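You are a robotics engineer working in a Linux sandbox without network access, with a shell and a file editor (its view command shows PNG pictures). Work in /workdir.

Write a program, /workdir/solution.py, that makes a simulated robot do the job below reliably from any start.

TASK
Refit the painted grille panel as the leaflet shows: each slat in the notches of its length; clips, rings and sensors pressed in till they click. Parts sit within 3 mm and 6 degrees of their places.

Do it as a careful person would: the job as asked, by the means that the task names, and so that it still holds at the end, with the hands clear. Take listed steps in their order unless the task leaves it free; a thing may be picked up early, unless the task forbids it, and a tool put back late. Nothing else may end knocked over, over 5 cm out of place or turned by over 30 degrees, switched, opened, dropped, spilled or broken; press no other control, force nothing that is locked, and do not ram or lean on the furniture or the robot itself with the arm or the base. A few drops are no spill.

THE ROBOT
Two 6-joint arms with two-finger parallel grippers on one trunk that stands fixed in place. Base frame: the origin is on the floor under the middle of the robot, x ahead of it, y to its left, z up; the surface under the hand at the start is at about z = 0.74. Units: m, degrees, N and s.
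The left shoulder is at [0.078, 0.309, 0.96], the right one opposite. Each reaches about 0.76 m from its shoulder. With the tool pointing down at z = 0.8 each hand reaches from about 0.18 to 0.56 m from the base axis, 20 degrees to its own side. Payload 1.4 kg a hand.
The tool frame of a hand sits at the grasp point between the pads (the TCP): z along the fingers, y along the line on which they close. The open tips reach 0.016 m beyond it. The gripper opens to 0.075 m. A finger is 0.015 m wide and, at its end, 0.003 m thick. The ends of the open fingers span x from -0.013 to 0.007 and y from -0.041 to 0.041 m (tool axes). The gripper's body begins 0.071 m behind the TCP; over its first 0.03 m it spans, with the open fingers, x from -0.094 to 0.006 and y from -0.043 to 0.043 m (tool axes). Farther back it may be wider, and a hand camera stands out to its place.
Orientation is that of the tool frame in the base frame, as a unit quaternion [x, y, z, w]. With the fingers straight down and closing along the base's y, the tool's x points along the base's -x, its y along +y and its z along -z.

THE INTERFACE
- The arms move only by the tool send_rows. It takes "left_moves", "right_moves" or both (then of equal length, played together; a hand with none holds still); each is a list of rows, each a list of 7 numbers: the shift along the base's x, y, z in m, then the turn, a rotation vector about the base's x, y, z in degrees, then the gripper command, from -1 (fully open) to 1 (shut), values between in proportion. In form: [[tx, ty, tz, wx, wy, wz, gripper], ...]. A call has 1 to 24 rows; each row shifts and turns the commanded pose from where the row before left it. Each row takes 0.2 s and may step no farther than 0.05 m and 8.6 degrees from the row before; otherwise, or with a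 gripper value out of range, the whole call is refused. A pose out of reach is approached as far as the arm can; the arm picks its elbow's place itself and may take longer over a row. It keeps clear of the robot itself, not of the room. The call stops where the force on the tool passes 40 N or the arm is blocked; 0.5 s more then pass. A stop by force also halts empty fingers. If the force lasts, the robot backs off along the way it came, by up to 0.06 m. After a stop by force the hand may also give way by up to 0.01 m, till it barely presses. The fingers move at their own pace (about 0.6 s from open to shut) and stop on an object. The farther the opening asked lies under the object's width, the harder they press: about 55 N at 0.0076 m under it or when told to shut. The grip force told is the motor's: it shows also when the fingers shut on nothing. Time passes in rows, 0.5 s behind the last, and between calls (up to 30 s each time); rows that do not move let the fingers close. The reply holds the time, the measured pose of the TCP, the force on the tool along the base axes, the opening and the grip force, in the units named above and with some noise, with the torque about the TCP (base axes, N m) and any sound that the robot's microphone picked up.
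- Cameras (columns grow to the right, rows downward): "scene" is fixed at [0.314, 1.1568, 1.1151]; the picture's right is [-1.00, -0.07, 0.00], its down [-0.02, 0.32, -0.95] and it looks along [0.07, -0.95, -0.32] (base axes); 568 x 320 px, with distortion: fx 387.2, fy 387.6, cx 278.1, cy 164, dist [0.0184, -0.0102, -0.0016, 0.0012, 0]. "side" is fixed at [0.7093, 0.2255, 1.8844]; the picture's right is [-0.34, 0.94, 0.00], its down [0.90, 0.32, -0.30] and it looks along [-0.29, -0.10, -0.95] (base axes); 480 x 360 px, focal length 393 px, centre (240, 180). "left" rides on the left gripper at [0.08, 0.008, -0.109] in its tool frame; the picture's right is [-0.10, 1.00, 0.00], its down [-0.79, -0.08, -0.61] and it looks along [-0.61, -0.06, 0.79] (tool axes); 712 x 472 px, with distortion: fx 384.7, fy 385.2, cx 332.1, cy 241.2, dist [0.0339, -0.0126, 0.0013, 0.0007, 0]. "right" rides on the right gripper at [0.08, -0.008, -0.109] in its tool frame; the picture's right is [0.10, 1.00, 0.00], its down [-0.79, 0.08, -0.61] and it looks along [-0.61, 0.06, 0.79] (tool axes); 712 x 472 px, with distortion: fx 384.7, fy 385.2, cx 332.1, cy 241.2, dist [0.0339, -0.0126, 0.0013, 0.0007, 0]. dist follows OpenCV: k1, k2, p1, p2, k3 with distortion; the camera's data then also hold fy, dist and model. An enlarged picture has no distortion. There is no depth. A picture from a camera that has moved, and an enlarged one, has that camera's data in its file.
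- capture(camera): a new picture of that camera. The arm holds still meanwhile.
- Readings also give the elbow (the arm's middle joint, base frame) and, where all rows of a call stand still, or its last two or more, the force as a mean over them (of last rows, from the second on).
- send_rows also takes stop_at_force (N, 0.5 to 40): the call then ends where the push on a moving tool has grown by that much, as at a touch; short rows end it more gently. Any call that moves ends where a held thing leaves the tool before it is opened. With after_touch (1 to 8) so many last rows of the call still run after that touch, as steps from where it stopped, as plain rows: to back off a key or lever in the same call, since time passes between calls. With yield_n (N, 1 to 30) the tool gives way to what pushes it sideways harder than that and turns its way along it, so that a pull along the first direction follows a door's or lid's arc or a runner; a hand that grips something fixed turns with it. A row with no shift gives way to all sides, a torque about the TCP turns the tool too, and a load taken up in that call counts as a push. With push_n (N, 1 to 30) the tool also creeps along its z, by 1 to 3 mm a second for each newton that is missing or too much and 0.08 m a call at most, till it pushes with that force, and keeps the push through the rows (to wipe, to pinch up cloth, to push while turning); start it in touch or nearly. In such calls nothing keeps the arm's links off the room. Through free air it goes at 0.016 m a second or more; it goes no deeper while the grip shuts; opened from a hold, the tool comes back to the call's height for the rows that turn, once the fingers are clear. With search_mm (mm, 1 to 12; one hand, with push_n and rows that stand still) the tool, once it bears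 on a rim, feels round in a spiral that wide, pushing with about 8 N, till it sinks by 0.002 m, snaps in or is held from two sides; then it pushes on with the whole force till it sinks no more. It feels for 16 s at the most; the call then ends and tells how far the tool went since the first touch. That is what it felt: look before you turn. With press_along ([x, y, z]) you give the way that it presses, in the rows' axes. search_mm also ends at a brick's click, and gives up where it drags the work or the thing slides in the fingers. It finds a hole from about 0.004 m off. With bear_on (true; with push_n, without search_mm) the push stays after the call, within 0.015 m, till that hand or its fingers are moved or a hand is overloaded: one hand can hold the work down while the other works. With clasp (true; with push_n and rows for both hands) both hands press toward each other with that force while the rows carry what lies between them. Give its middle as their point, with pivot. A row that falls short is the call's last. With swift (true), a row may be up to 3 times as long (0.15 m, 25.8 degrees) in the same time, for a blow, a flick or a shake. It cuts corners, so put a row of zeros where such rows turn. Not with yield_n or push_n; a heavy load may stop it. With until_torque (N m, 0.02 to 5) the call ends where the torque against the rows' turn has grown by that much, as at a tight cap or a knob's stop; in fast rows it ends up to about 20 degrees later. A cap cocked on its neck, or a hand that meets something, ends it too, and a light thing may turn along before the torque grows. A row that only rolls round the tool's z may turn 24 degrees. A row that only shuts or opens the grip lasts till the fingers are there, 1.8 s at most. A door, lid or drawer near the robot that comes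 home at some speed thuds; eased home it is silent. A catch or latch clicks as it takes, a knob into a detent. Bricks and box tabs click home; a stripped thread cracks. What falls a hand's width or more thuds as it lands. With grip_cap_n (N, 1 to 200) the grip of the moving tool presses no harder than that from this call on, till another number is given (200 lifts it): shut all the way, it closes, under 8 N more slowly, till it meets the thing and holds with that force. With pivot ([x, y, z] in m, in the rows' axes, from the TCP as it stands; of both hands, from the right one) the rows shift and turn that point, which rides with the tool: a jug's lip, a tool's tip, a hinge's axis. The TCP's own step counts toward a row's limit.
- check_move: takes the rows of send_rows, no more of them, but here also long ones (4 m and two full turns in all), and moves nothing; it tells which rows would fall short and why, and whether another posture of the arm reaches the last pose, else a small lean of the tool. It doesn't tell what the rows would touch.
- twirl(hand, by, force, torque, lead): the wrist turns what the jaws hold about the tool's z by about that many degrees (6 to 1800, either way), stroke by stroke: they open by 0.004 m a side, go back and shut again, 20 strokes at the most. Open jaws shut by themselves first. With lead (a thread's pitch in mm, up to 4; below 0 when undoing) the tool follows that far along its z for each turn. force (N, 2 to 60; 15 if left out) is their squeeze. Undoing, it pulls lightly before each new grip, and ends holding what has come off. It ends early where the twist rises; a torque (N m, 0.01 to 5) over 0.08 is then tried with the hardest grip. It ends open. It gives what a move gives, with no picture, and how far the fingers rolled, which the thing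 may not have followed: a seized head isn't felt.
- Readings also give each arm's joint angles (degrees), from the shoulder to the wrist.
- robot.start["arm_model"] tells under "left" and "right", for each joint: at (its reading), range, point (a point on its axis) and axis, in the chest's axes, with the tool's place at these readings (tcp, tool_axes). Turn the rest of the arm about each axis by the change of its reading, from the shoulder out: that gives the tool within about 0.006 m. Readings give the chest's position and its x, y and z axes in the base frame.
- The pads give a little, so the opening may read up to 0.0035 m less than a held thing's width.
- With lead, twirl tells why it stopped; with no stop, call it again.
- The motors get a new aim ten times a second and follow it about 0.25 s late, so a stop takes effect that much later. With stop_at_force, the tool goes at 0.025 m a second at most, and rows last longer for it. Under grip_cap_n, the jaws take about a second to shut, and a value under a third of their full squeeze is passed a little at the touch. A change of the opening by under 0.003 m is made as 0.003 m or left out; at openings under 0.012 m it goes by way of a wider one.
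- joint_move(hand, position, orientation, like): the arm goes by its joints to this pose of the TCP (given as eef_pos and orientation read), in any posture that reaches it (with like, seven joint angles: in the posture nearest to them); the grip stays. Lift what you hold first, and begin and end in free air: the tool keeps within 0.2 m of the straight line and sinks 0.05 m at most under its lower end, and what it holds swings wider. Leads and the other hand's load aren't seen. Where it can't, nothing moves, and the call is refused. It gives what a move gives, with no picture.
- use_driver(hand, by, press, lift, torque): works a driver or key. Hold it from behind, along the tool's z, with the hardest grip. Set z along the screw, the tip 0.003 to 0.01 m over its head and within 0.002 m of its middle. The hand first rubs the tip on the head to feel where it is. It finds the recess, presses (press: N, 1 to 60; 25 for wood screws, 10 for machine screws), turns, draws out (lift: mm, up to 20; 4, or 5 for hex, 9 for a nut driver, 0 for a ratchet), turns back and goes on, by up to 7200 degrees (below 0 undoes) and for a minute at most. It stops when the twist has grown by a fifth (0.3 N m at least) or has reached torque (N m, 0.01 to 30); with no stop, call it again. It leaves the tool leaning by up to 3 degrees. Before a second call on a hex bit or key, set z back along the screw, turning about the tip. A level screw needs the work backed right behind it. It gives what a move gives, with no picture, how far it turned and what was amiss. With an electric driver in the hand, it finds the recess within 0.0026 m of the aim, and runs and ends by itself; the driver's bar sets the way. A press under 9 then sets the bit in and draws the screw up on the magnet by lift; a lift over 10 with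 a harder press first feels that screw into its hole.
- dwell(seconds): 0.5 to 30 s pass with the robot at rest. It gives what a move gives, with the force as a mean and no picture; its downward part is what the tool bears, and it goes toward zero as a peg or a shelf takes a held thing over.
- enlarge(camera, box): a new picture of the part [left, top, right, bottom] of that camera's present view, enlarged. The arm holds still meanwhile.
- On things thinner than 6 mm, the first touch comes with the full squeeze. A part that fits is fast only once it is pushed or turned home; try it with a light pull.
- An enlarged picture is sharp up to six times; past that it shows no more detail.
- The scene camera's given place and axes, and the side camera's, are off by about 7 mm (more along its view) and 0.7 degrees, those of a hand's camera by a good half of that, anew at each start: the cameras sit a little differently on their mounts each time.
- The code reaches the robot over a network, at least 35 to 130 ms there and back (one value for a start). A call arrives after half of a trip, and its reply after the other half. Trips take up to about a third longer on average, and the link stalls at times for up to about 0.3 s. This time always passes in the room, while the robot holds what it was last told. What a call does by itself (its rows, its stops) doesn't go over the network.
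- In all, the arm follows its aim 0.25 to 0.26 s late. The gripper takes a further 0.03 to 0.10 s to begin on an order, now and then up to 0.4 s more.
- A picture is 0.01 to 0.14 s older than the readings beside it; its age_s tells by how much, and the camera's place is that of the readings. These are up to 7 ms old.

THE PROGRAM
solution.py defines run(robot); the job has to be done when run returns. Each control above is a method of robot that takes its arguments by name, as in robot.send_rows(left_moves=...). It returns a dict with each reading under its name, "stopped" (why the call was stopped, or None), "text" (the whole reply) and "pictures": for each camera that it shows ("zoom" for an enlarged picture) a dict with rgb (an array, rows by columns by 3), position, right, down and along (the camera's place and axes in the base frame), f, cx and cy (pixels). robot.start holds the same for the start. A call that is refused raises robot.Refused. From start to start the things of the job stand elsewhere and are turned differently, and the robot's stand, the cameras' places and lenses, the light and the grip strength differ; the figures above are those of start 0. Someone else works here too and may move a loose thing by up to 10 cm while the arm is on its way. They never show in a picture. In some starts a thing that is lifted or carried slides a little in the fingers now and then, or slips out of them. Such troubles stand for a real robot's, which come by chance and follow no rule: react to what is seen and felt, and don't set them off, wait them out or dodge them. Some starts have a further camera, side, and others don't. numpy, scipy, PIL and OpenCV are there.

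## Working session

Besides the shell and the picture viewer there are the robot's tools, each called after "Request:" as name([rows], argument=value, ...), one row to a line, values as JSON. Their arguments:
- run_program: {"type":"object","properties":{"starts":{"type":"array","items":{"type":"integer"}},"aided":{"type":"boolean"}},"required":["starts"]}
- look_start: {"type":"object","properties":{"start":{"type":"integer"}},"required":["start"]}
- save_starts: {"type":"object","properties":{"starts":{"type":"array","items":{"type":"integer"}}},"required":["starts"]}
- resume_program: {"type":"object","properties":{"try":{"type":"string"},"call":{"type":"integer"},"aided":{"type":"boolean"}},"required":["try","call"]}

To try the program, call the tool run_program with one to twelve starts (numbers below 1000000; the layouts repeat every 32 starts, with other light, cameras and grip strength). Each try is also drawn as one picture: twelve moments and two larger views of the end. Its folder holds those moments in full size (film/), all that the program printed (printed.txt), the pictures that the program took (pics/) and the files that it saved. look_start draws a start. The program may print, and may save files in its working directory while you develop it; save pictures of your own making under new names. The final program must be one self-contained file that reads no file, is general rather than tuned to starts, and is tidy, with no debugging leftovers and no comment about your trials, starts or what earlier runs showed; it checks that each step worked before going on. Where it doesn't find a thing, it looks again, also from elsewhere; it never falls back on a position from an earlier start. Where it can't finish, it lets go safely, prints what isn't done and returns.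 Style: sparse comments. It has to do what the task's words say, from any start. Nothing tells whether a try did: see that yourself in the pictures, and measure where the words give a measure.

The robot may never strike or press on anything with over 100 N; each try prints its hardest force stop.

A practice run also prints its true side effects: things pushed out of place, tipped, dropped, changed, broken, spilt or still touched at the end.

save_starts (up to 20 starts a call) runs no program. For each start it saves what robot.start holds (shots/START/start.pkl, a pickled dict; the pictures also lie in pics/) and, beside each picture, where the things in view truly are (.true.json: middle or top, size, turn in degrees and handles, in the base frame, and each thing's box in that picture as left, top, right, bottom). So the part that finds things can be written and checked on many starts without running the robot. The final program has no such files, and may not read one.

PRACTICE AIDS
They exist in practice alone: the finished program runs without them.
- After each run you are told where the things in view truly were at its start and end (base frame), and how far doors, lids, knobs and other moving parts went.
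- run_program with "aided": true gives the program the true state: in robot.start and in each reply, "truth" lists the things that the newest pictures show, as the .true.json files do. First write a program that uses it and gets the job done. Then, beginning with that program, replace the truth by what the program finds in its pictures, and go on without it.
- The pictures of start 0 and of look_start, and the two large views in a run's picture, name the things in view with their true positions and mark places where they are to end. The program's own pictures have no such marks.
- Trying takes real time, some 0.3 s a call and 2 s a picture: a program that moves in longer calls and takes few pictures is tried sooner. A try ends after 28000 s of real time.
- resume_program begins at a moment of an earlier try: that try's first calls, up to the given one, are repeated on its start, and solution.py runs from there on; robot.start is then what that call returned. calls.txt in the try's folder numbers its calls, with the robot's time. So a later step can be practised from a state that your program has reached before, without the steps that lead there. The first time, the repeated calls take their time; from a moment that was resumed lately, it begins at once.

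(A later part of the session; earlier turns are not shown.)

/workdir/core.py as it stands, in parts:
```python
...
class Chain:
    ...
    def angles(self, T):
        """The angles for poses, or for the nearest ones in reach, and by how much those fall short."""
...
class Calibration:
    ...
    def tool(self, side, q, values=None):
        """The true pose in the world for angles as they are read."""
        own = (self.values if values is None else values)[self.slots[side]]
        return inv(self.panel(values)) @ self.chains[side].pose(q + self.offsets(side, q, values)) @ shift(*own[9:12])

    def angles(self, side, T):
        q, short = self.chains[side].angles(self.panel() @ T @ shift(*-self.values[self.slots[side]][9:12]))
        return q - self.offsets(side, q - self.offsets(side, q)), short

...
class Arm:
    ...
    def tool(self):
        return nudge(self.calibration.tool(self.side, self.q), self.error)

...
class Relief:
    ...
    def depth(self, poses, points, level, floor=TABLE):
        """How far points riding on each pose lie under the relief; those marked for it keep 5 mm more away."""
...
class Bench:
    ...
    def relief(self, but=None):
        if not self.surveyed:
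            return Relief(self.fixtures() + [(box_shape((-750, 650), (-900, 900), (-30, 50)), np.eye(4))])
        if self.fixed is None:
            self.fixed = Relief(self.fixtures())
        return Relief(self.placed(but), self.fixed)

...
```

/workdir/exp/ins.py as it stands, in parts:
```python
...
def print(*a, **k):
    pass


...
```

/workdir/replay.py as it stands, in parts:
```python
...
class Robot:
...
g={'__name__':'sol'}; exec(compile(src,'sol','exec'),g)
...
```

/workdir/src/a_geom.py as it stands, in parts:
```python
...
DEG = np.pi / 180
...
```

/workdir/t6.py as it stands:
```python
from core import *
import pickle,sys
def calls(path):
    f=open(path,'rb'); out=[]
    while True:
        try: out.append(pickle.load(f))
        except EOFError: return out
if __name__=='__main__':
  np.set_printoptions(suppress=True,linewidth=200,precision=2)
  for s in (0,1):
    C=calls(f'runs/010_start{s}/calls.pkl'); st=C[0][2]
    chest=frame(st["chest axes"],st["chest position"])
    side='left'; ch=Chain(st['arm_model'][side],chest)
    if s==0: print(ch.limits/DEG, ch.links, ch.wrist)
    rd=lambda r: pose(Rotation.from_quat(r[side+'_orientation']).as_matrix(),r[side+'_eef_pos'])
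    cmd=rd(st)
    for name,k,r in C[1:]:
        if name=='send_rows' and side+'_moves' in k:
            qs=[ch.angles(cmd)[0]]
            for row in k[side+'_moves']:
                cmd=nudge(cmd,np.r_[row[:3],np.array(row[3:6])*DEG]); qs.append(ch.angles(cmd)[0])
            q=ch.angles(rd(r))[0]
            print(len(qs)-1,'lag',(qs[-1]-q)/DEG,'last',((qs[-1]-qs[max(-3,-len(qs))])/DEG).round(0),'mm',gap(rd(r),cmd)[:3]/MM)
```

```bash
cd /workdir; cat src/c_vision.py; cat ed.py; ls runs
```

```text
# ---------------------------------------------------------------- pictures and model fitting

LINEAR = ((np.arange(256) / 255) ** 2.2).astype(np.float32)


def camera_pose(picture):
    return frame([picture["right"], picture["down"], picture["along"]], picture["position"])


@functools.lru_cache(4)
def linear_light(view):
    return cv2.GaussianBlur(LINEAR[view.rgb], (0, 0), 0.7)


@functools.lru_cache(3)
def edge_maps(view, spread):
    """How well each pixel lies on an edge: 16 maps by the way it brightens, then 8 by direction alone."""
    tone = cv2.GaussianBlur(view.rgb.astype(np.float32), (0, 0), 0.9)
    gx, gy = cv2.Sobel(tone, -1, 1, 0, scale=1 / 8), cv2.Sobel(tone, -1, 0, 1, scale=1 / 8)
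    red = gx[..., 0] ** 2 + gy[..., 0] ** 2 > gx[..., 2] ** 2 + gy[..., 2] ** 2
    gx, gy = np.where(red, gx[..., 0], gx[..., 2]), np.where(red, gy[..., 0], gy[..., 2])
    size, angle = cv2.cartToPolar(gx, gy)
    size = np.maximum(size - 0.9 * cv2.blur(size, (7, 7)), 0) ** 2
    strength = (255 * size / (size + 1.5)).astype(np.uint8)
    way = (angle * (64 / np.pi) + 0.5).astype(np.uint8) & 127
    table = np.zeros(256, np.uint8)
    kernel = cv2.getStructuringElement(cv2.MORPH_ELLIPSE, (2 * spread + 1,) * 2)
    maps = []
    for k in range(16):
        table[:128] = 255 * np.clip((32 - np.abs(wrap(np.arange(128) * 360 / 128 - 22.5 * k, 360))) / 16, 0, 1)
        agree = cv2.multiply(cv2.LUT(way, table), strength, scale=1 / 255)
        maps.append(cv2.blur(cv2.dilate(agree, kernel), (3, 3)))
    return np.array(maps + [np.maximum(maps[k], maps[k + 8]) for k in range(8)])


def map_index(normals, signs):
    way = np.round(np.arctan2(normals[..., 1], normals[..., 0]) * 8 / np.pi).astype(int)
    return np.where(signs == 0, 16 + way % 8, (way + 8 * (signs < 0)) % 16)


class View:
    """A picture, where it was taken from (T), and the shapes that ride with the camera."""

    def __init__(self, picture, T, riders=(), grey=150.0):
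        self.rgb = np.ascontiguousarray(picture["rgb"], np.uint8)
        self.T = T
        self.riders = list(riders)
        self.f = np.array([picture["f"], picture.get("fy", picture["f"])], float)
        self.centre = np.array([picture["cx"], picture["cy"]], float) - 0.5
        self.dist = np.array(picture.get("dist", np.zeros(5)), float)
        self.size = np.array(self.rgb.shape[1::-1])
        self.open = None
        self.grey = grey
        self.located, self.source = False, None

    @property
    def eye(self):
        return self.T[:3, 3]

    def project(self, points):
        local = (points - self.eye) @ self.T[:3, :3]
        depth = np.maximum(local[..., 2], 1e-3)
        x, y = local[..., 0] / depth, local[..., 1] / depth
        k1, k2, p1, p2, k3 = self.dist[:5]
        r = np.minimum(x * x + y * y, 2.0)
        gain = 1 + r * (k1 + r * (k2 + r * k3))
        return np.stack([x * gain + 2 * p1 * x * y + p2 * np.minimum(r + 2 * x * x, 6),
                         y * gain + p1 * np.minimum(r + 2 * y * y, 6) + 2 * p2 * x * y], -1) * self.f + self.centre

    def inside(self, uv, margin=4):
        return ((uv >= margin) & (uv <= self.size - 1 - margin)).all(-1)

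    def hand(self):
        return [(shape, self.T @ T) for shape, T in self.riders]

    def sample(self, image, uv, *layer):
        uv = np.clip(uv + 0.5, 0, self.size - 1).astype(np.int32)
        return image[(*layer, uv[..., 1], uv[..., 0])]

    def sees(self, uv):
        """Whether these pixels are in the picture and not hidden by the hand."""
        if self.open is None:
            self.open = np.ones(self.rgb.shape[:2], np.uint8)
            for shape, T in self.hand():
                for corners in shape.corners:
                    cv2.fillConvexPoly(self.open, cv2.convexHull(self.project(apply(T, corners)).astype(np.int32)), 0)
            self.open = cv2.erode(self.open, np.ones((9, 9), np.uint8))
        return self.inside(uv) & (self.sample(self.open, uv) > 0)

    def table_grey(self):
        """How bright the bare table is in this view, or None if little of it shows."""
        uv = self.project(np.c_[grid(span(0.22, 0.015), span(0.5, 0.015)), np.full(31 * 67, TABLE)])
        rgb = self.sample(self.rgb, uv[self.sees(uv)]).astype(float).reshape(-1, 3)
        level = rgb.max(1)[(np.ptp(rgb, axis=1) < 0.25 * rgb.max(1)) & (rgb.max(1) > 70)]
        return float(np.median(level)) if len(level) > 100 else None

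    def darkness(self, rgb, light=1.0):
        return np.clip((0.66 - rgb.max(-1) / (light * self.grey)) / 0.22, 0, 1)

    def whiteness(self, rgb, light=1.0):
        return np.clip((rgb.mean(-1) / (light * self.grey) - 0.95) / 0.2, 0, 1)

    def edges_across(self, uv, normals, signs, reach):
        """Offsets and strengths of the three clearest edges along each normal."""
        steps = np.arange(-reach - 1, reach + 1.01, 0.5)
        line = uv[:, None] + steps[None, :, None] * normals[:, None]
        profile = 0
        for aside in (-1.2, 0, 1.2):
            at = (line + aside * normals[:, None, ::-1] * (1, -1)).astype(np.float32)
            profile = profile + cv2.remap(linear_light(self), at[..., 0], at[..., 1], cv2.INTER_CUBIC, borderMode=cv2.BORDER_REPLICATE) / 3
        slope = profile[:, 2:] - profile[:, :-2]
        size = np.where(slope.sum(2) * signs[:, None] < 0, 0, np.sqrt((slope ** 2).sum(2)))
        a, b, c = size[:, :-2], size[:, 1:-1], size[:, 2:]
        offset = steps[2:-2] + 0.25 * (a - c) / np.minimum(a - 2 * b + c, -1e-9)
        strength = np.sqrt(((116 * slope[:, 1:-1] / (np.maximum(profile[:, 2:-2], 0) + 0.004) ** 0.55) ** 2).mean(2))
        strength = np.where((b > a) & (b >= c) & (strength > 1.5), strength, 0)
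        best = np.argsort(-strength, 1)[:, :3]
        return np.clip(np.take_along_axis(offset, best, 1), -99, 99), np.take_along_axis(strength, best, 1)


def outline(view, shape, T, others=(), margin=1.2 * MM):
    """The edge points of a shape that the view should show: points, tangents, and which side is the brighter.
    The panel is the world's frame, so the other things move with it."""
    points, tangents = apply(T, shape.edges[:, :3]), shape.edges[:, 3:6] @ T[:3, :3].T
    out, bulge = shape.edges[:, 6:9] @ T[:3, :3].T, shape.edges[:, 9]
    to_eye = view.eye - points
    square = to_eye - tangents * (to_eye * tangents).sum(1)[:, None]
    across = unit(np.cross(tangents, square))
    facing = (across * out).sum(1)
    k = np.minimum(np.abs(bulge) / np.maximum(np.linalg.norm(square, axis=1), 1e-6), 1)
    points = points + across * (bulge * np.where(facing < 0, -1, 1) * np.sqrt(1 - k * k))[:, None] + unit(square) * (np.abs(bulge) * k)[:, None]
    keep = view.inside(view.project(points)) & (np.linalg.norm(square, axis=1) > 0.2 * np.linalg.norm(to_eye, axis=1)) & (k < 0.9)
    keep &= (bulge == 0) | ~out.any(1) | (np.abs(facing) > 0.98)
    points, tangents, across = points[keep], tangents[keep], across[keep]
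    if not len(points):
        return points, tangents, np.zeros(0)
    if shape is PANEL:
        others = [(other, T @ place) for other, place in others]
    scene = Scene([(shape, T)] + list(others) + view.hand())
    distance = np.linalg.norm(points - view.eye, axis=1)
    depth = scene.cast(view.eye, unit(points - view.eye), np.where(scene.owners == 0, -0.3 * MM, margin))[0]
    seen = depth > distance - 3 * margin
    aside = across * np.maximum(0.8 * MM, 1.3 * distance / view.f[0])[:, None]
    dark = (scene.cast(view.eye, unit(np.vstack([points + aside, points - aside]) - view.eye))[1] == DARK).reshape(2, -1)
    seen &= ~dark.all(0)
    return points[seen], tangents[seen], (dark[1].astype(float) - dark[0])[seen]


def image_edges(view, points, tangents):
    uv = view.project(points)
    along = unit(view.project(points + 1e-4 * tangents) - uv)
    return uv, along[:, ::-1] * (-1, 1)


def sensitivity(view, points, normals, pivot):
    """Pixels along each normal for a step of the shape about pivot."""
    local = (points - view.eye) @ view.T[:3, :3]
    g = np.c_[normals, -(normals * local[:, :2]).sum(1) / local[:, 2]] * view.f[0] / local[:, 2:] @ view.T[:3, :3].T
    return np.c_[g, np.cross(points - pivot, g)]


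def moved(T, step, pivot):
    return nudge(shift(*pivot), step) @ shift(*-pivot) @ T


class Fit:
    """A fitted pose, the share of its edges that were found, and its covariance about the pivot."""

    def __init__(self, T, score=0.0, count=0, cov=None):
        self.T, self.score, self.count = T, score, count
        self.cov = np.eye(6) if cov is None else cov


def grid(*axes):
    return np.stack(np.meshgrid(*axes, indexing="ij"), -1).reshape(-1, len(axes))


def span(reach, step):
    return np.arange(-round(reach / step), round(reach / step) + 1) * step


def edge_scores(view, shape, T, poses, others=(), spread=2):
    """For many poses near T, how well the shape's edges lie on those of the picture."""
    points, tangents, signs = outline(view, shape, T, others)
    if len(points) < 8:
        return np.zeros(len(poses))
    some = np.unique(np.linspace(0, len(points) - 1, 80).astype(int))
    index = map_index(image_edges(view, points[some], tangents[some])[1], signs[some])
    points, maps = apply(inv(T), points[some]), edge_maps(view, spread)
    return np.concatenate([view.sample(maps, view.project(apply(batch, points)), index).mean(1) for batch in batches(poses)]) / 255


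def batches(items, size=2000):
    return [items[k:k + size] for k in range(0, len(items), size)]


def nudged(T, steps, pivot):
    """T for each of many steps about pivot."""
    moves = shift(*(steps[:, :3] + pivot).T)
    moves[:, :3, :3] = Rotation.from_rotvec(steps[:, 3:]).as_matrix()
    return moves @ shift(*-pivot) @ T


def refine(views, shape, T, sigma, pivot=None, others=(), rounds=((5, 2.0), (3, 1.0), (3, 0.6)), anchor=None):
    """Pulls the shape's edges onto the pictures'. sigma (6 values or a covariance) holds it near anchor."""
    anchor = T if anchor is None else anchor
    pivot = apply(anchor, shape.middle) if pivot is None else pivot
    held = np.linalg.inv(np.diag(np.square(sigma)) if np.ndim(sigma) == 1 else sigma)
    local = apply(inv(anchor), pivot)
    for reach, width in rounds:
        centre = apply(T, local)
        rows = []
        for view in views:
            points, tangents, signs = outline(view, shape, T, others)
            if len(points):
                zoom = np.sqrt(max(view.f[0] / 400, 1))
                uv, normals = image_edges(view, points, tangents)
                offsets, strengths = view.edges_across(uv, normals, signs, int(np.ceil(reach * zoom)))
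                rows.append((sensitivity(view, points, normals, centre) / zoom, offsets / zoom, strengths))
        if sum(len(row[0]) for row in rows) < 8:
            return Fit(T)
        J, offsets, strengths = (np.vstack(column) for column in zip(*rows))
        merit = strengths ** 2 / (strengths ** 2 + 9) * (strengths / (strengths.max(1, keepdims=True) + 1e-6)) ** 0.3
        away = gap(anchor @ shift(*local), T @ shift(*local))
        step, each = np.zeros(6), np.arange(len(J))
        for _ in range(7):
            match = merit / (1 + ((offsets - (J @ step)[:, None]) / (1.5 * width)) ** 2) ** 2
            pick = match.argmax(1)
            weight = match[each, pick] / width ** 2
            known = J.T @ (J * weight[:, None]) + held
            step = np.linalg.solve(known, J.T @ (weight * offsets[each, pick]) - held @ away)
        T = moved(T, step, centre)
    close = np.abs(offsets - (J @ step)[:, None]) < 1.0
    return Fit(T, float((close * merit).max(1).mean()), len(J), np.linalg.inv(known))


SCATTER = np.random.default_rng(0).normal(size=(4000, 6))


def pin_down(views, shape, T, cov, pivot, others=(), enough=0.85, anchor=None, guesses=None):
    """Like refine, but from further guesses as long as the fit is poor."""
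    anchor = T if anchor is None else anchor
    rounds = ((8, 4), (5, 2), (3, 1), (3, 0.6))
    best = refine(views, shape, T, cov, pivot, others, rounds, anchor)
    if best.score < enough and best.count:
        poses = nudged(T, SCATTER @ np.linalg.cholesky(cov if guesses is None else guesses).T, pivot)
        for k in np.argsort(-sum(edge_scores(view, shape, T, poses, others, 3) for view in views))[:5]:
            fit = refine(views, shape, poses[k], cov, pivot, others, rounds, anchor)
            best = fit if fit.score > best.score and fit.count > 0.6 * best.count else best
            if best.score >= enough:
                break
    return best


def scatter(T, sigma):
    """The covariance, in the world's axes, of errors whose sizes are given along and about the axes of T."""
    spread = np.kron(np.eye(2), T[:3, :3]) * sigma
    return spread @ spread.T


def likeness(view, shape, T, others=()):
    """How well the picture is dark, white or neither where the shape says so, and the share of it that is in sight."""
    low, high = shape.hull.min(0) - 4 * MM, shape.hull.max(0) + 4 * MM
    points = apply(T, low + (high - low) * np.random.default_rng(0).random((500, 3)))
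    uv, rays = view.project(points), unit(points - view.eye)
    scene = Scene([(shape, T)] + list(others) + view.hand())
    blur = max(0.6 * MM, 1.2 * norm(T[:3, 3] - view.eye) / view.f[0])
    _, tone, owner = scene.cast(view.eye, rays, np.where(scene.owners == 0, -blur, blur))
    _, outer_tone, outer_owner = scene.cast(view.eye, rays, blur)
    whole = Scene([(shape, T)]).cast(view.eye, rays, -blur)[2] == 0
    shown = view.inside(uv, 1)
    rgb = view.sample(view.rgb, uv).astype(float)
    sure, beside = shown & (owner == 0) & (tone == outer_tone), shown & (outer_owner < 0)
    light = np.clip(np.percentile(rgb[beside].max(1), 40) / view.grey, 0.4, 1) if beside.sum() > 5 else 0.8
    dark = view.darkness(rgb, light)
    grey = np.ptp(rgb, axis=1) < 0.3 * rgb.max(1) + 12
    result = 1.0
    for where, match, enough in ((sure & (tone == DARK), view.darkness(rgb) * grey, 0.8), (sure & (tone == WHITE), view.whiteness(rgb, light), 0.6),
                                 (sure & (tone == CHROME), (1 - dark) * grey, 0.6), (beside, 1 - dark, 0.7)):
        if where.sum() > 5:
            result *= min(match[where].mean() / enough, 1)
    return result, (shown & (owner == 0)).sum() / max(whole.sum(), 1)
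def sub(f,a,b,n=1):
    f='/workdir/'+(f if '.' in f else 'src/'+f+'.py')
    s=open(f).read(); assert a in s,(f,a); open(f,'w').write(s.replace(a,b) if n==0 else s.replace(a,b,n))
def func(f,name,new):
    """Replace a function or method by name."""
    import re
    f='/workdir/'+(f if '.' in f else 'src/'+f+'.py')
    s=open(f).read(); m=re.search(r'^( *)def '+name+r'\(',s,re.M); assert m,(f,name)
    ind=len(m[1]); e=re.search(r'\n+(?= {0,%d}[^ \n])'%ind,s[m.end():])
    end=m.end()+e.start() if e else len(s.rstrip('\n'))
    open(f,'w').write(s[:m.start()]+new.strip('\n')+s[end:])
002_start0
004_start0
005_start0
006_start0
006_start1
006_start7
007_start0
008_start0
009_start1
010_start0
010_start1
010_start2
010_start3
010_start4
010_start5
010_start6
010_start7
011_start0
011_start1
012_start0
012_start1
013_start0
013_start1
013_start2
013_start3
014_start0
014_start1
014_start3206
014_start3207
014_start3208
014_start3209
014_start4
014_start5
015_start10
015_start11
015_start12
015_start34
015_start35
015_start39
```

```bash
cd /workdir; cat lg.sh; tail -30 runs/015_start12/log.txt | cut -c1-220; ls runs/015_start12 | head -20
```

```text
#!/bin/bash
# lg.sh run from to [pattern to drop]
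awk -v a=$2 -v b=$3 '{ if (match($0,/^\[[0-9]+/)) n=substr($0,2,RLENGTH-1)+0; if (n>=a && n<=b) print }' runs/$1/log.txt | grep -v -E "${4:-travel|locate|paint}" | sed -E 's/np.float64//g; s/array//g; s/ +/ /g; s/\[ /[/g; s/ \]/]/g; s/\. /.0 /g' | cut -c1-${W:-200}
[17 34s] locate left doubt 4.1 score 0.97 55 off [ 3.06 -0.45 -1.23 -0.07  0.17 -0.07]
[18 35s] travel left [ 57. 229. 159.] miss [ 2.6 -1.  -0.7] [-0.1  0.  -0.4] None
[19 35s] locate left doubt 3.4 score 0.0 0 off [0. 0. 0. 0. 0. 0.]
[20 37s] travel left [ 15. 311. 159.] miss [-1.8 -0.3  0.4] [0.  0.  0.1] None
[21 37s] locate left doubt 3.6 score 0.0 0 off [0. 0. 0. 0. 0. 0.]
[23 44s] travel left [-105. -135.  159.] miss [ 1.1 -0.2  1.7] [-0.2  0.  -0.1] None
[24 44s] locate left doubt 3.6 score 0.98 60 off [ 1.67  1.52  0.15 -0.03 -0.2   0.12]
[25 48s] travel left [-42. 383. 159.] miss [ 1.7  2.9 -0.5] [ 0.3 -0.3  0.2] None
[26 48s] locate left doubt 3.5 score 0.0 0 off [0. 0. 0. 0. 0. 0.]
[27 50s] travel left [-191.  489.  159.] miss [-1.5 -1.1  0.6] [ 0.  -0.2 -0. ] None
[28 50s] locate left doubt 4.0 score 0.0 0 off [0. 0. 0. 0. 0. 0.]
[29 54s] travel left [-247.  252.  210.] miss [ 1.5 -0.5  0.2] [-0.2  0.   0.3] None
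[30 58s] travel right [ -42. -248.  171.] miss [-1.8 -3.6 -0.3] [-0.3 -0.1 -0. ] None
[31 58s] paint 0.42
[31 58s] locate right doubt 57.1 score 0.43 369 off [-3.   36.56 -7.94  2.67 -1.89 -4.22]
[32 61s] travel right [ -96. -143.  149.] miss [ 3.2  0.6 -0.4] [-0.2  0.  -0.2] None
[33 61s] paint 0.65
[33 61s] locate right doubt 55.0 score 0.94 441 off [ 5.38 16.19 -7.11  5.06 -2.07 -3.96]
[34 66s] travel right [  29. -222.   79.] miss [-1.7  1.2  0.4] [0.2 0.2 0.5] None
[35 66s] locate right doubt 9.2 score 0.91 486 off [12.39  4.75 -1.68 -0.81  1.7   0.11]
[35 66s] Traceback (most recent call last):
  File "sol", line 2391, in run
  File "sol", line 1597, in survey
  File "sol", line 1606, in scan
  File "sol", line 1572, in calibrate
  File "sol", line 1520, in view_of
  File "sol", line 1435, in travel
  File "sol", line 1458, in follow
sol.Trouble: the hand finds no clear way

calls.pkl
calls.txt
film
film.png
log.txt
pics
printed.txt
solution.py
```

```bash
cd /workdir; cat replay.py; cat bench.py; cat t5.py; cat t26.py
```

```text
"""replay.py run: plays the run's own solution.py against its recorded replies, to get its log back."""
import sys,os,pickle,glob,cv2,numpy as np
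folder=os.path.abspath('runs/'+sys.argv[1]); f=open(folder+'/calls.pkl','rb'); C=[]
while True:
    try: C.append(pickle.load(f))
    except EOFError: break
PICS=sorted((f for f in glob.glob(folder+'/pics/*.png') if '/000_' not in f),key=lambda f:int(os.path.basename(f).split('_')[0]))
assert len(PICS)==sum(c[0]=='capture' for c in C),len(PICS)
class Robot:
    class Refused(Exception): pass
    start=C[0][2]; n=0
    def __getattr__(self,name):
        def call(**k):
            self.n+=1; nm,kk,r=C[self.n]; assert nm==name,(self.n,nm,name)
            for c,p in r['pictures'].items():
                if name=='capture': p['rgb']=cv2.imread(PICS.pop(0))[:,:,::-1].copy()
            return r
        return call
d='/workdir/tmp/re_'+sys.argv[1]; os.makedirs(d,exist_ok=True); os.chdir(d)
src=open(folder+'/solution.py').read().replace('print("[%d %.0fs]"','__import__("builtins").print("[%d %.0fs]"').replace('_pickle.dump(thing, open(name + ".pkl", "wb"))','pass')
g={'__name__':'sol'}; exec(compile(src,'sol','exec'),g)
try: g['run'](Robot())
finally: os.system(f'cp log.txt {folder}/log.txt')
# offline benchmark of the search after drops
from t6 import *
import glob,re,os,time,core
np.set_printoptions(suppress=True,linewidth=220,precision=1)
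K={k.name:k for k in KINDS}
def things(t): return t['things'] if isinstance(t,dict) else t
def cases(runs):
    seen=[]
    for run in runs:
        for f in sorted(glob.glob(f'runs/{run}/search*.pkl'),key=lambda f:int(re.findall(r'\d+',f)[-1])):
            d=pickle.load(open(f,'rb')); kind=K[d['lost'][0]]; T=things(d['truth'] or [])
            pan=[x for x in T if 'panel' in x['name']]
            if not pan: continue
            P=shift(*pan[0]['centre'][:2],0.77)@spin(wrap(pan[0]['yaw']*DEG,np.pi/2))
            own=[(apply(inv(P),x['centre']),x['tilt'],x['yaw']) for x in T if x['name']==kind.name]
            taken=[apply(p[1],K[p[0]].shape.middle) for p in d['state']['parts'] if p[0]==kind.name and (p[3] is not None or not p[4] and p[2]>0.7)]
            own=[o for o in own if all(norm((o[0]-t)[:2])>0.02 for t in taken)]
            if not own: continue
            o=min(own,key=lambda o:norm((o[0]-d['lost'][1][:3,3])[:2]))
            if norm((o[0]-d['lost'][1][:3,3])[:2])>0.18: continue
            n=sum(r==run and norm(c-o[0])<0.004 for r,c in seen); seen.append((run,o[0]))
            if n<2: yield f,o
def load(f):
    d=pickle.load(open(f,'rb')); b=offline(os.path.dirname(f),d['state'])
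    return b,[unpack(p) for p in d['views']],Part(K[d['lost'][0]],d['lost'][1])
if __name__=='__main__':
    C=list(cases(sys.argv[1:])); pickle.dump(C,open('tmp/cases.pkl','wb'))
    for k,(f,o) in enumerate(C):
        b,views,lost=load(f); t=time.time(); around=lost.middle; family=[x for x in FAMILIES if lost.kind in x][0]
        evidence = Evidence(views, around[:2] - 0.18, around[:2] + 0.18, TABLE, b.fixtures())
        seats = [lost.kind.seats[k] for k in b.open_seats(lost.kind)]
        found = find_parts(views, evidence, [family], b.fixtures(), family)
        found += find_astray(views, lost.kind, around, seats, b.others(lost), b.relief())
        found=[p for p in found if all(norm((p.middle-q.middle)[:2])>0.012 for q in b.loose(KINDS))]
        found.sort(key=lambda p:-p.score)
        print(k,f[9:-4].replace('start','').replace('search',''),lost.kind.name[-12:],(o[0]/MM).round().astype(int).tolist(),f't{o[1]}',''.join('L' if v.located else '-' for v in views),f'{time.time()-t:.0f}s',
          ' '.join(('*' if norm(p.middle-o[0])<0.008 else '')+f"{'A' if p.astray else 'T'}{p.score:.2f}/d{norm(p.middle-o[0])/MM:.0f}/t{angle_between(p.T[:3,2],UP)/DEG:.0f}" for p in found[:4]),flush=True)
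from off import *
def align(parts,tr):
    A=[];B=[]
    for p in parts:
        k=min(range(16),key=lambda k:norm(tr[k][1]-p.middle))
        if p.score>0.6 and norm(tr[k][1]-p.middle)<0.025 and p.kind not in SLATS: A.append(tr[k][1][:2]);B.append(p.middle[:2])
    A=np.array(A);B=np.array(B); a=A-A.mean(0); b=B-B.mean(0)
    ang=np.arctan2((a[:,0]*b[:,1]-a[:,1]*b[:,0]).sum(),(a*b).sum())
    return shift(*B.mean(0))@spin(ang)@shift(*-A.mean(0))
if __name__=='__main__':
  for s in map(int,sys.argv[1:]):
    views,P,d=load(s); t=time.time()
    g=[v.table_grey() for v in views]; grey=np.median([x for x in g if x])
    for v,x in zip(views,g): v.grey=x or grey
    L=find_leaflet(views[5]); fx=[(PANEL,np.eye(4)),(STAND,inv(P)),(LEAFLET,L)]
    c=apply(inv(P),[(0.15,-.53,0),(0.15,.8,0),(.8,-.53,0),(.8,.8,0)])[:,:2]
    E=Evidence(views,c.min(0),c.max(0),TABLE,fx); t1=time.time()-t
    B=E.blocks(); parts=find_parts(views,E,FAMILIES,fx+B); tr=truth(s,P)
    M=align(parts,tr); tr=[(a,apply(M,b),c,d) for a,b,c,d in tr]
    print('start',s,'blocks',len(B),'t',round(t1,1),round(time.time()-t,1),'align',(M[:2,3]/MM).round(),round(heading(M[:3,0])/DEG,1))
    used=set()
    for p in parts:
        k=min(range(16),key=lambda k:norm(tr[k][1]-p.middle)); e=(p.middle-tr[k][1])/MM
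        ok=norm(e)<8 and tr[k][0]==p.kind.name
        if ok: used.add(k)
        if (not ok and p.score>0.45) or ok and (p.score<0.62 or norm(e)>4): print('  ','ok ' if ok else 'BAD',p.kind.name,round(p.score,2),p.dev,round(p.sight,2),'rough',round(p.rough,2),'view',p.view,(p.middle/MM).round(),e.round(1) if norm(e)<30 else '',tr[k][0] if norm(e)<30 and not ok else '')
    print('   missed',[(tr[k][0],(tr[k][1]/MM).round()) for k in range(16) if k not in used])
    im=np.dstack([E.maps[2,8],E.maps[2,:8].max(0),E.maps[2,11]//2+E.maps[4,10]//2])[66:-66,66:-66].copy()
    cv2.imwrite(f'tmp/ev{s}.png',im[::-1,::-1])
# truth after each deliberate drop
from t6 import *
import re,glob,os
for run in sys.argv[1:]:
    folder=f'runs/{run}'; C=calls(folder+'/calls.pkl')
    states=sorted(int(re.findall(r'\d+',os.path.basename(f))[0]) for f in glob.glob(folder+'/state*.pkl'))
    out=[]
    for l in open(folder+'/log.txt'):
        m=re.match(r'\[(\d+) .*DROPPED (\D+) (\d+) (\d+) \[(.*)\]',l)
        if not m: continue
        n=int(m[1]); st=pickle.load(open(f'{folder}/state{max(s for s in states if s<=n)}.pkl','rb'))
        P=nudge(np.eye(4),st['cal']['values'][:6]); at=np.array(m[5].split(),float)*MM
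        t=C[min(n+4,len(C)-1)][2]['truth']; t=t['things'] if isinstance(t,dict) else t
        same=[x for x in t if x['name']==m[2]]
        if not same: out.append(f'{n} {m[2]} ?'); continue
        x=min(same,key=lambda x:norm(apply(inv(P),x['centre'])[:2]-at[:2])); c=apply(inv(P),x['centre'])
        out.append(f"{n} {m[2].split()[-1]} from {(at/MM).round().astype(int).tolist()} d{norm(c[:2]-at[:2])/MM:.0f} z{x['centre'][2]*1000-770:.0f} t{x['tilt']}")
    print(run,'; '.join(out))
```

```bash
cd /workdir; cat > t33.py <<'E'
import sys,re
src=open('replay.py').read().replace("try: g['run'](Robot())","""
R=g['route']
def route(arm,goal,points,relief,above=14e-3):
    r=R(arm,goal,points,relief,above)
    if r is None:
        pickle.dump(dict(goal=goal,q=arm.q,values=arm.calibration.values,mounts=arm.calibration.mounts,tool=arm.tool,side=arm.side),open('/workdir/tmp/r12.pkl','wb'))
        np.set_printoptions(suppress=True,precision=3,linewidth=200)
        print(arm.tool,goal,g['attitude'](arm.tool),g['attitude'](goal),np.degrees(arm.q),np.degrees(arm.calibration.angles(arm.side,goal)[0]),np.degrees(arm.chain.limits).T)
        print(relief.depth(np.array([arm.tool,goal]),points,2),relief.depth(np.array([arm.tool,goal]),points,3,g['TALLEST']))
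        G=g; start=arm.tool
        ends = arm.calibration.angles(arm.side, np.array([start, goal]))[0]
        middle = ends.mean(0); DEG=np.pi/180
        tucked = np.r_[middle[0], 10 * DEG, 95 * DEG, 75 * DEG, 0, middle[5]]
        low, high = (arm.chain.limits + (5 * DEG, -5 * DEG)).T
        low[2] = 12 * DEG
        s = np.linspace(0, 1, 41)
        for pull in (0, 0.4, 0.8):
            q = ends[0] + s[:, None] * (ends[1] - ends[0]) + pull * np.sin(np.pi * s)[:, None] * (tucked - middle)
            poses = arm.calibration.tool(arm.side, q)
            poses[:, 2, 3] = np.interp(s, (0, 1), (start[2, 3], goal[2, 3]))
            for _ in range(3):
                print(pull,(relief.depth(poses, points, 3, G['TALLEST'])*1000).round()[::2])
                poses[:, 2, 3] = G['arch'](poses[:, 2, 3] + np.maximum(relief.depth(poses, points, 3, G['TALLEST']) + above, 0))
                q = arm.calibration.angles(arm.side, poses)[0]
                poses = arm.calibration.tool(arm.side, np.clip(q, low, high))
            print(' z',(poses[::2,2,3]*1000).round(),(relief.depth(poses, points, 2)*1000).round()[::2])
    return r
g['route']=route
try: g['run'](Robot())""").replace("finally: os.system(f'cp log.txt {folder}/log.txt')","except Exception as e: print('end',repr(e))")
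exec(src)
E
timeout 550 python3 t33.py 015_start12 2>&1 | tail -40
```

```text
 [-0.633  0.024 -0.774  0.076]
 [ 0.     0.     0.     1.   ]] [[ 0.795 -0.397  0.459 -0.04 ]
 [-0.344 -0.918 -0.199 -0.126]
 [ 0.5    0.    -0.866  0.095]
 [ 0.     0.     0.     1.   ]] (39, 1, 110) (-30, 0, 157) [ 30.825  67.711  17.29   92.504 -38.759 -82.424] [ 64.127  70.509  16.015  95.413  30.174 -97.574] [[-148.005  -88.004  -11.758  -74.238  -88.    -117.994]
 [ 172.995  117.996  161.242  101.762   88.     118.006]]
[-0.01  -0.027] [-0.01  -0.027]
0 [-10. -10. -11. -12. -13. -13. -14. -15. -16. -18. -19. -20. -21. -21. -22. -23. -23. -24. -25. -26. -27.]
0 [-11.   2.  17.  23.  23.  23.  23.  22.  21.  20.  18.  17.  16.  16.  15.  14.  -0. -14. -25. -26. -27.]
0 [ -6.  23.  23.  24.  24.  24.  24.  24.  23.  23.  23.  23.  23.  23.  23.  23.  23. -14. -25. -26. -27.]
 z [61. 43. 43. 43. 43. 43. 43. 43. 43. 43. 43. 44. 44. 44. 44. 44. 44. 82. 93. 94. 95.] [  6.  24.  24.  24.  24.  24.  24.  24.  24.  23.  23.  23.  23.  23.  23.  23.  23. -14. -25. -26. -27.]
0.4 [-10. -10. -11. -12. -13. -13. -14. -15. -17. -18. -19. -20. -21. -21. -22. -23. -23. -24. -25. -26. -27.]
0.4 [-11. -14. -14. -14. -14. -14. -14. -15. -17. -18. -19. -20. -21. -21. -22. -23. -23. -24. -25. -26. -27.]
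0.4 [ -6. -14. -14. -14. -14. -14. -14. -15. -17. -18. -19. -20. -21. -21. -22. -23. -23. -24. -25. -26. -27.]
 z [61. 81. 81. 81. 81. 81. 82. 83. 84. 84. 85. 86. 87. 88. 89. 90. 91. 92. 93. 94. 95.] [  6. -14. -14. -14. -14. -14. -14. -15. -17. -18. -19. -20. -21. -21. -22. -23. -23. -24. -25. -26. -27.]
0.8 [-10. -10. -11. -12. -13. -13. -14. -15. -17. -18. -19. -20. -20. -21. -22. -23. -23. -24. -25. -26. -27.]
0.8 [-11. -14. -14. -14. -14. -14. -14. -15. -17. -18. -19. -20. -20. -21. -22. -23. -23. -24. -25. -26. -27.]
0.8 [ -6. -14. -14. -14. -14. -14. -14. -15. -17. -18. -19. -20. -20. -21. -22. -23. -23. -24. -25. -26. -27.]
 z [61. 81. 81. 81. 81. 81. 82. 83. 84. 84. 85. 86. 87. 88. 89. 90. 91. 92. 93. 94. 95.] [  6. -14. -14. -14. -14. -14. -14. -15. -17. -18. -19. -20. -20. -21. -22. -23. -23. -24. -25. -26. -27.]
[[ 0.263 -0.933 -0.244  0.043]
 [-0.728 -0.358  0.585 -0.219]
 [-0.633  0.024 -0.774  0.076]
 [ 0.     0.     0.     1.   ]] [[-0.498  0.862  0.093 -0.247]
 [ 0.853  0.506 -0.127 -0.745]
 [-0.157  0.016 -0.988  0.208]
 [ 0.     0.     0.     1.   ]] (39, 1, 110) (9, 1, -60) [ 30.825  67.711  17.29   92.504 -38.759 -82.424] [-55.  -5.  95.  85.   0.   0.] [[-148.005  -88.004  -11.758  -74.238  -88.    -117.994]
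 [ 172.995  117.996  161.242  101.762   88.     118.006]]
[-0.01  -0.141] [-0.01  -0.141]
0 [ -10.  -16.  -22.  -29.  -35.  -42.  -48.  -55.  -61.  -68.  -75.  -81.  -88.  -95. -101. -108. -115. -121. -128. -135. -141.]
0 [ -11.  -16.  -22.  -29.  -35.  -42.  -48.  -55.  -61.  -68.  -75.  -81.  -88.  -95. -101. -108. -115. -121. -128. -135. -141.]
0 [  -6.  -16.  -22.  -29.  -35.  -42.  -48.  -55.  -61.  -68.  -75.  -81.  -88.  -95. -101. -108. -115. -121. -128. -135. -141.]
 z [ 61.  83.  89.  96. 102. 109. 116. 122. 129. 135. 142. 149. 155. 162. 168. 175. 182. 188. 195. 201. 208.] [   6.  -16.  -22.  -29.  -35.  -42.  -48.  -55.  -61.  -68.  -75.  -81.  -88.  -95. -101. -108. -115. -121. -128. -135. -141.]
0.4 [ -10.  -16.  -22.  -29.  -35.  -42.  -48.  -55.  -62.  -68.  -75.  -82.  -88.  -95. -102. -108. -115. -121. -128. -135. -141.]
0.4 [ -11.  -16.  -22.  -29.  -35.  -42.  -48.  -55.  -62.  -68.  -75.  -82.  -88.  -95. -102. -108. -115. -121. -128. -135. -141.]
0.4 [  -6.  -16.  -22.  -29.  -35.  -42.  -48.  -55.  -62.  -68.  -75.  -82.  -88.  -95. -102. -108. -115. -121. -128. -135. -141.]
 z [ 61.  83.  89.  96. 102. 109. 116. 122. 129. 135. 142. 149. 155. 162. 168. 175. 182. 188. 195. 201. 208.] [   6.  -16.  -22.  -29.  -35.  -42.  -48.  -55.  -62.  -68.  -75.  -82.  -88.  -95. -102. -108. -115. -121. -128. -135. -141.]
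0.8 [ -10.  -16.  -22.  -29.  -35.  -42.  -48.  -55.  -62.  -69.  -75.  -82.  -89.  -95. -102. -108. -115. -122. -128. -135. -141.]
0.8 [ -11.  -16.  -22.  -29.  -35.  -42.  -48.  -55.  -62.  -69.  -75.  -82.  -89.  -95. -102. -108. -115. -122. -128. -135. -141.]
0.8 [  -6.  -16.  -22.  -29.  -35.  -42.  -48.  -55.  -62.  -69.  -75.  -82.  -89.  -95. -102. -108. -115. -122. -128. -135. -141.]
 z [ 61.  83.  89.  96. 102. 109. 116. 122. 129. 135. 142. 149. 155. 162. 168. 175. 182. 188. 195. 201. 208.] [   6.  -16.  -22.  -29.  -35.  -42.  -48.  -55.  -62.  -69.  -75.  -82.  -89.  -95. -102. -108. -115. -122. -128. -135. -141.]
```

```bash
cd /workdir; for r in 014_start0 014_start1 014_start4 014_start5 013_start0 013_start1; do echo == $r; grep -E "heard|HEIGHT (push|fog light ring|park)|pushed" runs/$r/log.txt | sed -E 's/\[[-0-9. e]+\]//g' | cut -c1-60 | tr '\n' ';' | sed -E 's/ +/ /g' | cut -c1-1100; echo; done
```

```text
== 014_start0
[247 425s] HEIGHT push clip 1.3;[257 442s] heard snap;[257 442s] pushed True ;[279 472s] HEIGHT push clip 11.6;[283 477s] HEIGHT push clip 12.2;[290 484s] HEIGHT push clip 11.6;[298 491s] HEIGHT push clip 11.4;[306 502s] HEIGHT push clip 0.7;[316 519s] heard snap;[316 519s] pushed True ;[357 576s] HEIGHT push clip 12.2;[364 582s] HEIGHT push clip 12.0;[371 589s] HEIGHT push clip 12.1;[378 596s] HEIGHT push clip 11.6;[384 602s] HEIGHT push clip 11.4;[391 609s] HEIGHT push clip 11.9;[400 617s] HEIGHT push clip 11.8;[406 623s] HEIGHT push clip 11.8;[410 627s] HEIGHT push clip 12.2;[417 634s] HEIGHT push clip 12.2;[422 639s] HEIGHT push clip 12.2;[429 646s] HEIGHT push clip 11.9;[458 696s] HEIGHT push clip 11.9;[465 703s] HEIGHT push clip 11.8;[472 710s] HEIGHT push clip 11.5;[479 716s] HEIGHT push clip 11.3;[487 726s] HEIGHT push clip 0.7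;[496 742s] heard snap;[496 742s] pushed True ;[531 790s] HEIGHT push clip 1.5;[539 801s] heard snap;[539 801s] pushed True ;[600 892s] HEIGHT fog light ring 1.4;[608 903s] pushed False ;[616 910s] heard snap;[616 910s] pushed True ;[634 936s] HEIGHT fo

== 014_start1
[258 432s] HEIGHT push clip 11.9;[265 439s] HEIGHT push clip 12.2;[273 450s] HEIGHT push clip 1.9;[282 466s] heard snap;[282 466s] pushed True ;[342 582s] HEIGHT push clip 3.3;[351 597s] heard snap;[351 597s] pushed True ;[386 645s] HEIGHT push clip 12.1;[393 652s] HEIGHT push clip 11.9;[400 658s] HEIGHT push clip 12.0;[409 666s] HEIGHT push clip 10.7;[415 675s] HEIGHT push clip 0.2;[422 683s] heard snap;[422 683s] pushed True ;[459 733s] HEIGHT push clip 12.2;[467 743s] HEIGHT push clip 1.4;[474 754s] heard snap;[474 754s] pushed True ;[545 861s] HEIGHT fog light ring 0.9;[558 882s] heard snap;[558 882s] pushed True ;[576 907s] HEIGHT fog light ring 1.6;[584 918s] heard snap;[584 918s] pushed True ;[604 949s] HEIGHT parking sensor 1.2;[612 957s] heard snap;[612 957s] pushed True ;[631 979s] HEIGHT parking sensor 14.8;[638 986s] HEIGHT parking sensor 15.7;[643 992s] HEIGHT parking sensor 15.8;[650 998s] HEIGHT parking sensor 15.4;[657 1005s] HEIGHT parking sensor 15.8;[664 1012s] HEIGHT parking sensor 14.9;[676 1026s] HEIGHT parking sensor 2.2;[685 1042s] heard snap;[685 1042s] pushe

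== 014_start4
[290 500s] HEIGHT push clip 14.0;[298 511s] HEIGHT push clip 2.6;[308 527s] heard snap;[308 527s] pushed True ;[364 620s] HEIGHT push clip 1.9;[372 629s] heard snap;[372 629s] pushed True ;[433 719s] HEIGHT push clip 13.5;[438 725s] HEIGHT push clip 11.9;[444 731s] HEIGHT push clip 12.2;[453 739s] HEIGHT push clip 12.9;[460 746s] HEIGHT push clip 12.2;[467 753s] HEIGHT push clip 12.1;[476 761s] HEIGHT push clip 10.1;[482 768s] HEIGHT push clip 11.7;[490 778s] HEIGHT push clip 1.8;[498 790s] heard snap;[498 790s] pushed True ;[534 839s] HEIGHT push clip 12.3;[540 845s] HEIGHT push clip 13.0;[544 850s] HEIGHT push clip 13.4;[553 858s] HEIGHT push clip 13.1;[560 864s] HEIGHT push clip 12.0;[565 870s] HEIGHT push clip 12.8;[574 878s] HEIGHT push clip 12.6;[581 885s] HEIGHT push clip 12.5;[588 892s] HEIGHT push clip 11.9;[597 900s] HEIGHT push clip 12.4;[604 907s] HEIGHT push clip 12.9;[612 917s] HEIGHT push clip 2.0;[622 935s] heard snap;[622 935s] pushed True ;[691 1039s] HEIGHT fog light ring 2.3;[699 1047s] heard snap;[699 1047s] pushed True ;[718 1074s] HEIGHT fog light ring 1.8;[725

== 014_start5
[1086 2114s] HEIGHT push clip -0.2;[1094 2123s] heard snap;[1094 2123s] pushed True ;[1128 2170s] HEIGHT push clip 0.8;[1135 2178s] heard snap;[1135 2178s] pushed True ;[1160 2211s] HEIGHT push clip 2.5;[1170 2228s] heard snap;[1170 2228s] pushed True ;[1208 2285s] HEIGHT push clip 3.2;[1215 2292s] heard snap;[1215 2292s] pushed True ;[1281 2394s] HEIGHT fog light ring 1.2;[1289 2402s] heard snap;[1289 2402s] pushed True ;[1309 2429s] HEIGHT fog light ring 1.0;[1317 2439s] heard snap;[1317 2439s] pushed True ;[1338 2469s] HEIGHT parking sensor 2.9;[1346 2476s] heard snap;[1346 2476s] pushed True ;[1368 2503s] HEIGHT parking sensor 15.7;[1374 2509s] HEIGHT parking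 sensor 15.9;[1379 2514s] HEIGHT parking sensor 15.9;[1386 2520s] HEIGHT parking sensor 16.2;[1390 2525s] HEIGHT parking sensor 16.5;[1396 2531s] HEIGHT parking sensor 16.1;[1404 2539s] HEIGHT parking sensor 16.0;[1409 2544s] HEIGHT parking sensor 16.1;[1415 2550s] HEIGHT parking sensor 15.7;[1423 2558s] HEIGHT parking sensor 15.7;[1430 2565s] HEIGHT parking sensor 16.1;[1435 2570s] HEIGHT parking sensor 15.6;[1468 2623s] HEI

== 013_start0
[236 422s] HEIGHT push clip 4.9;[246 440s] press 27 {} ['heard: snap'] ;[246 440s] pushed False;[265 483s] HEIGHT push clip 0.6;[275 501s] press 27 {} ['heard: snap'] ;[275 501s] pushed False;

== 013_start1
[278 542s] press 8 {'search_mm': 4} ['the right tool went si;[278 542s] HEIGHT push clip -0.1;[286 553s] pushed False;[313 608s] HEIGHT push clip 10.5;[323 620s] press 8 {'search_mm': 4} ['the right tool went si;[323 620s] HEIGHT push clip 1.5;[333 637s] pushed False;[368 701s] HEIGHT push clip 7.6;[374 712s] HEIGHT push clip 7.7;
```

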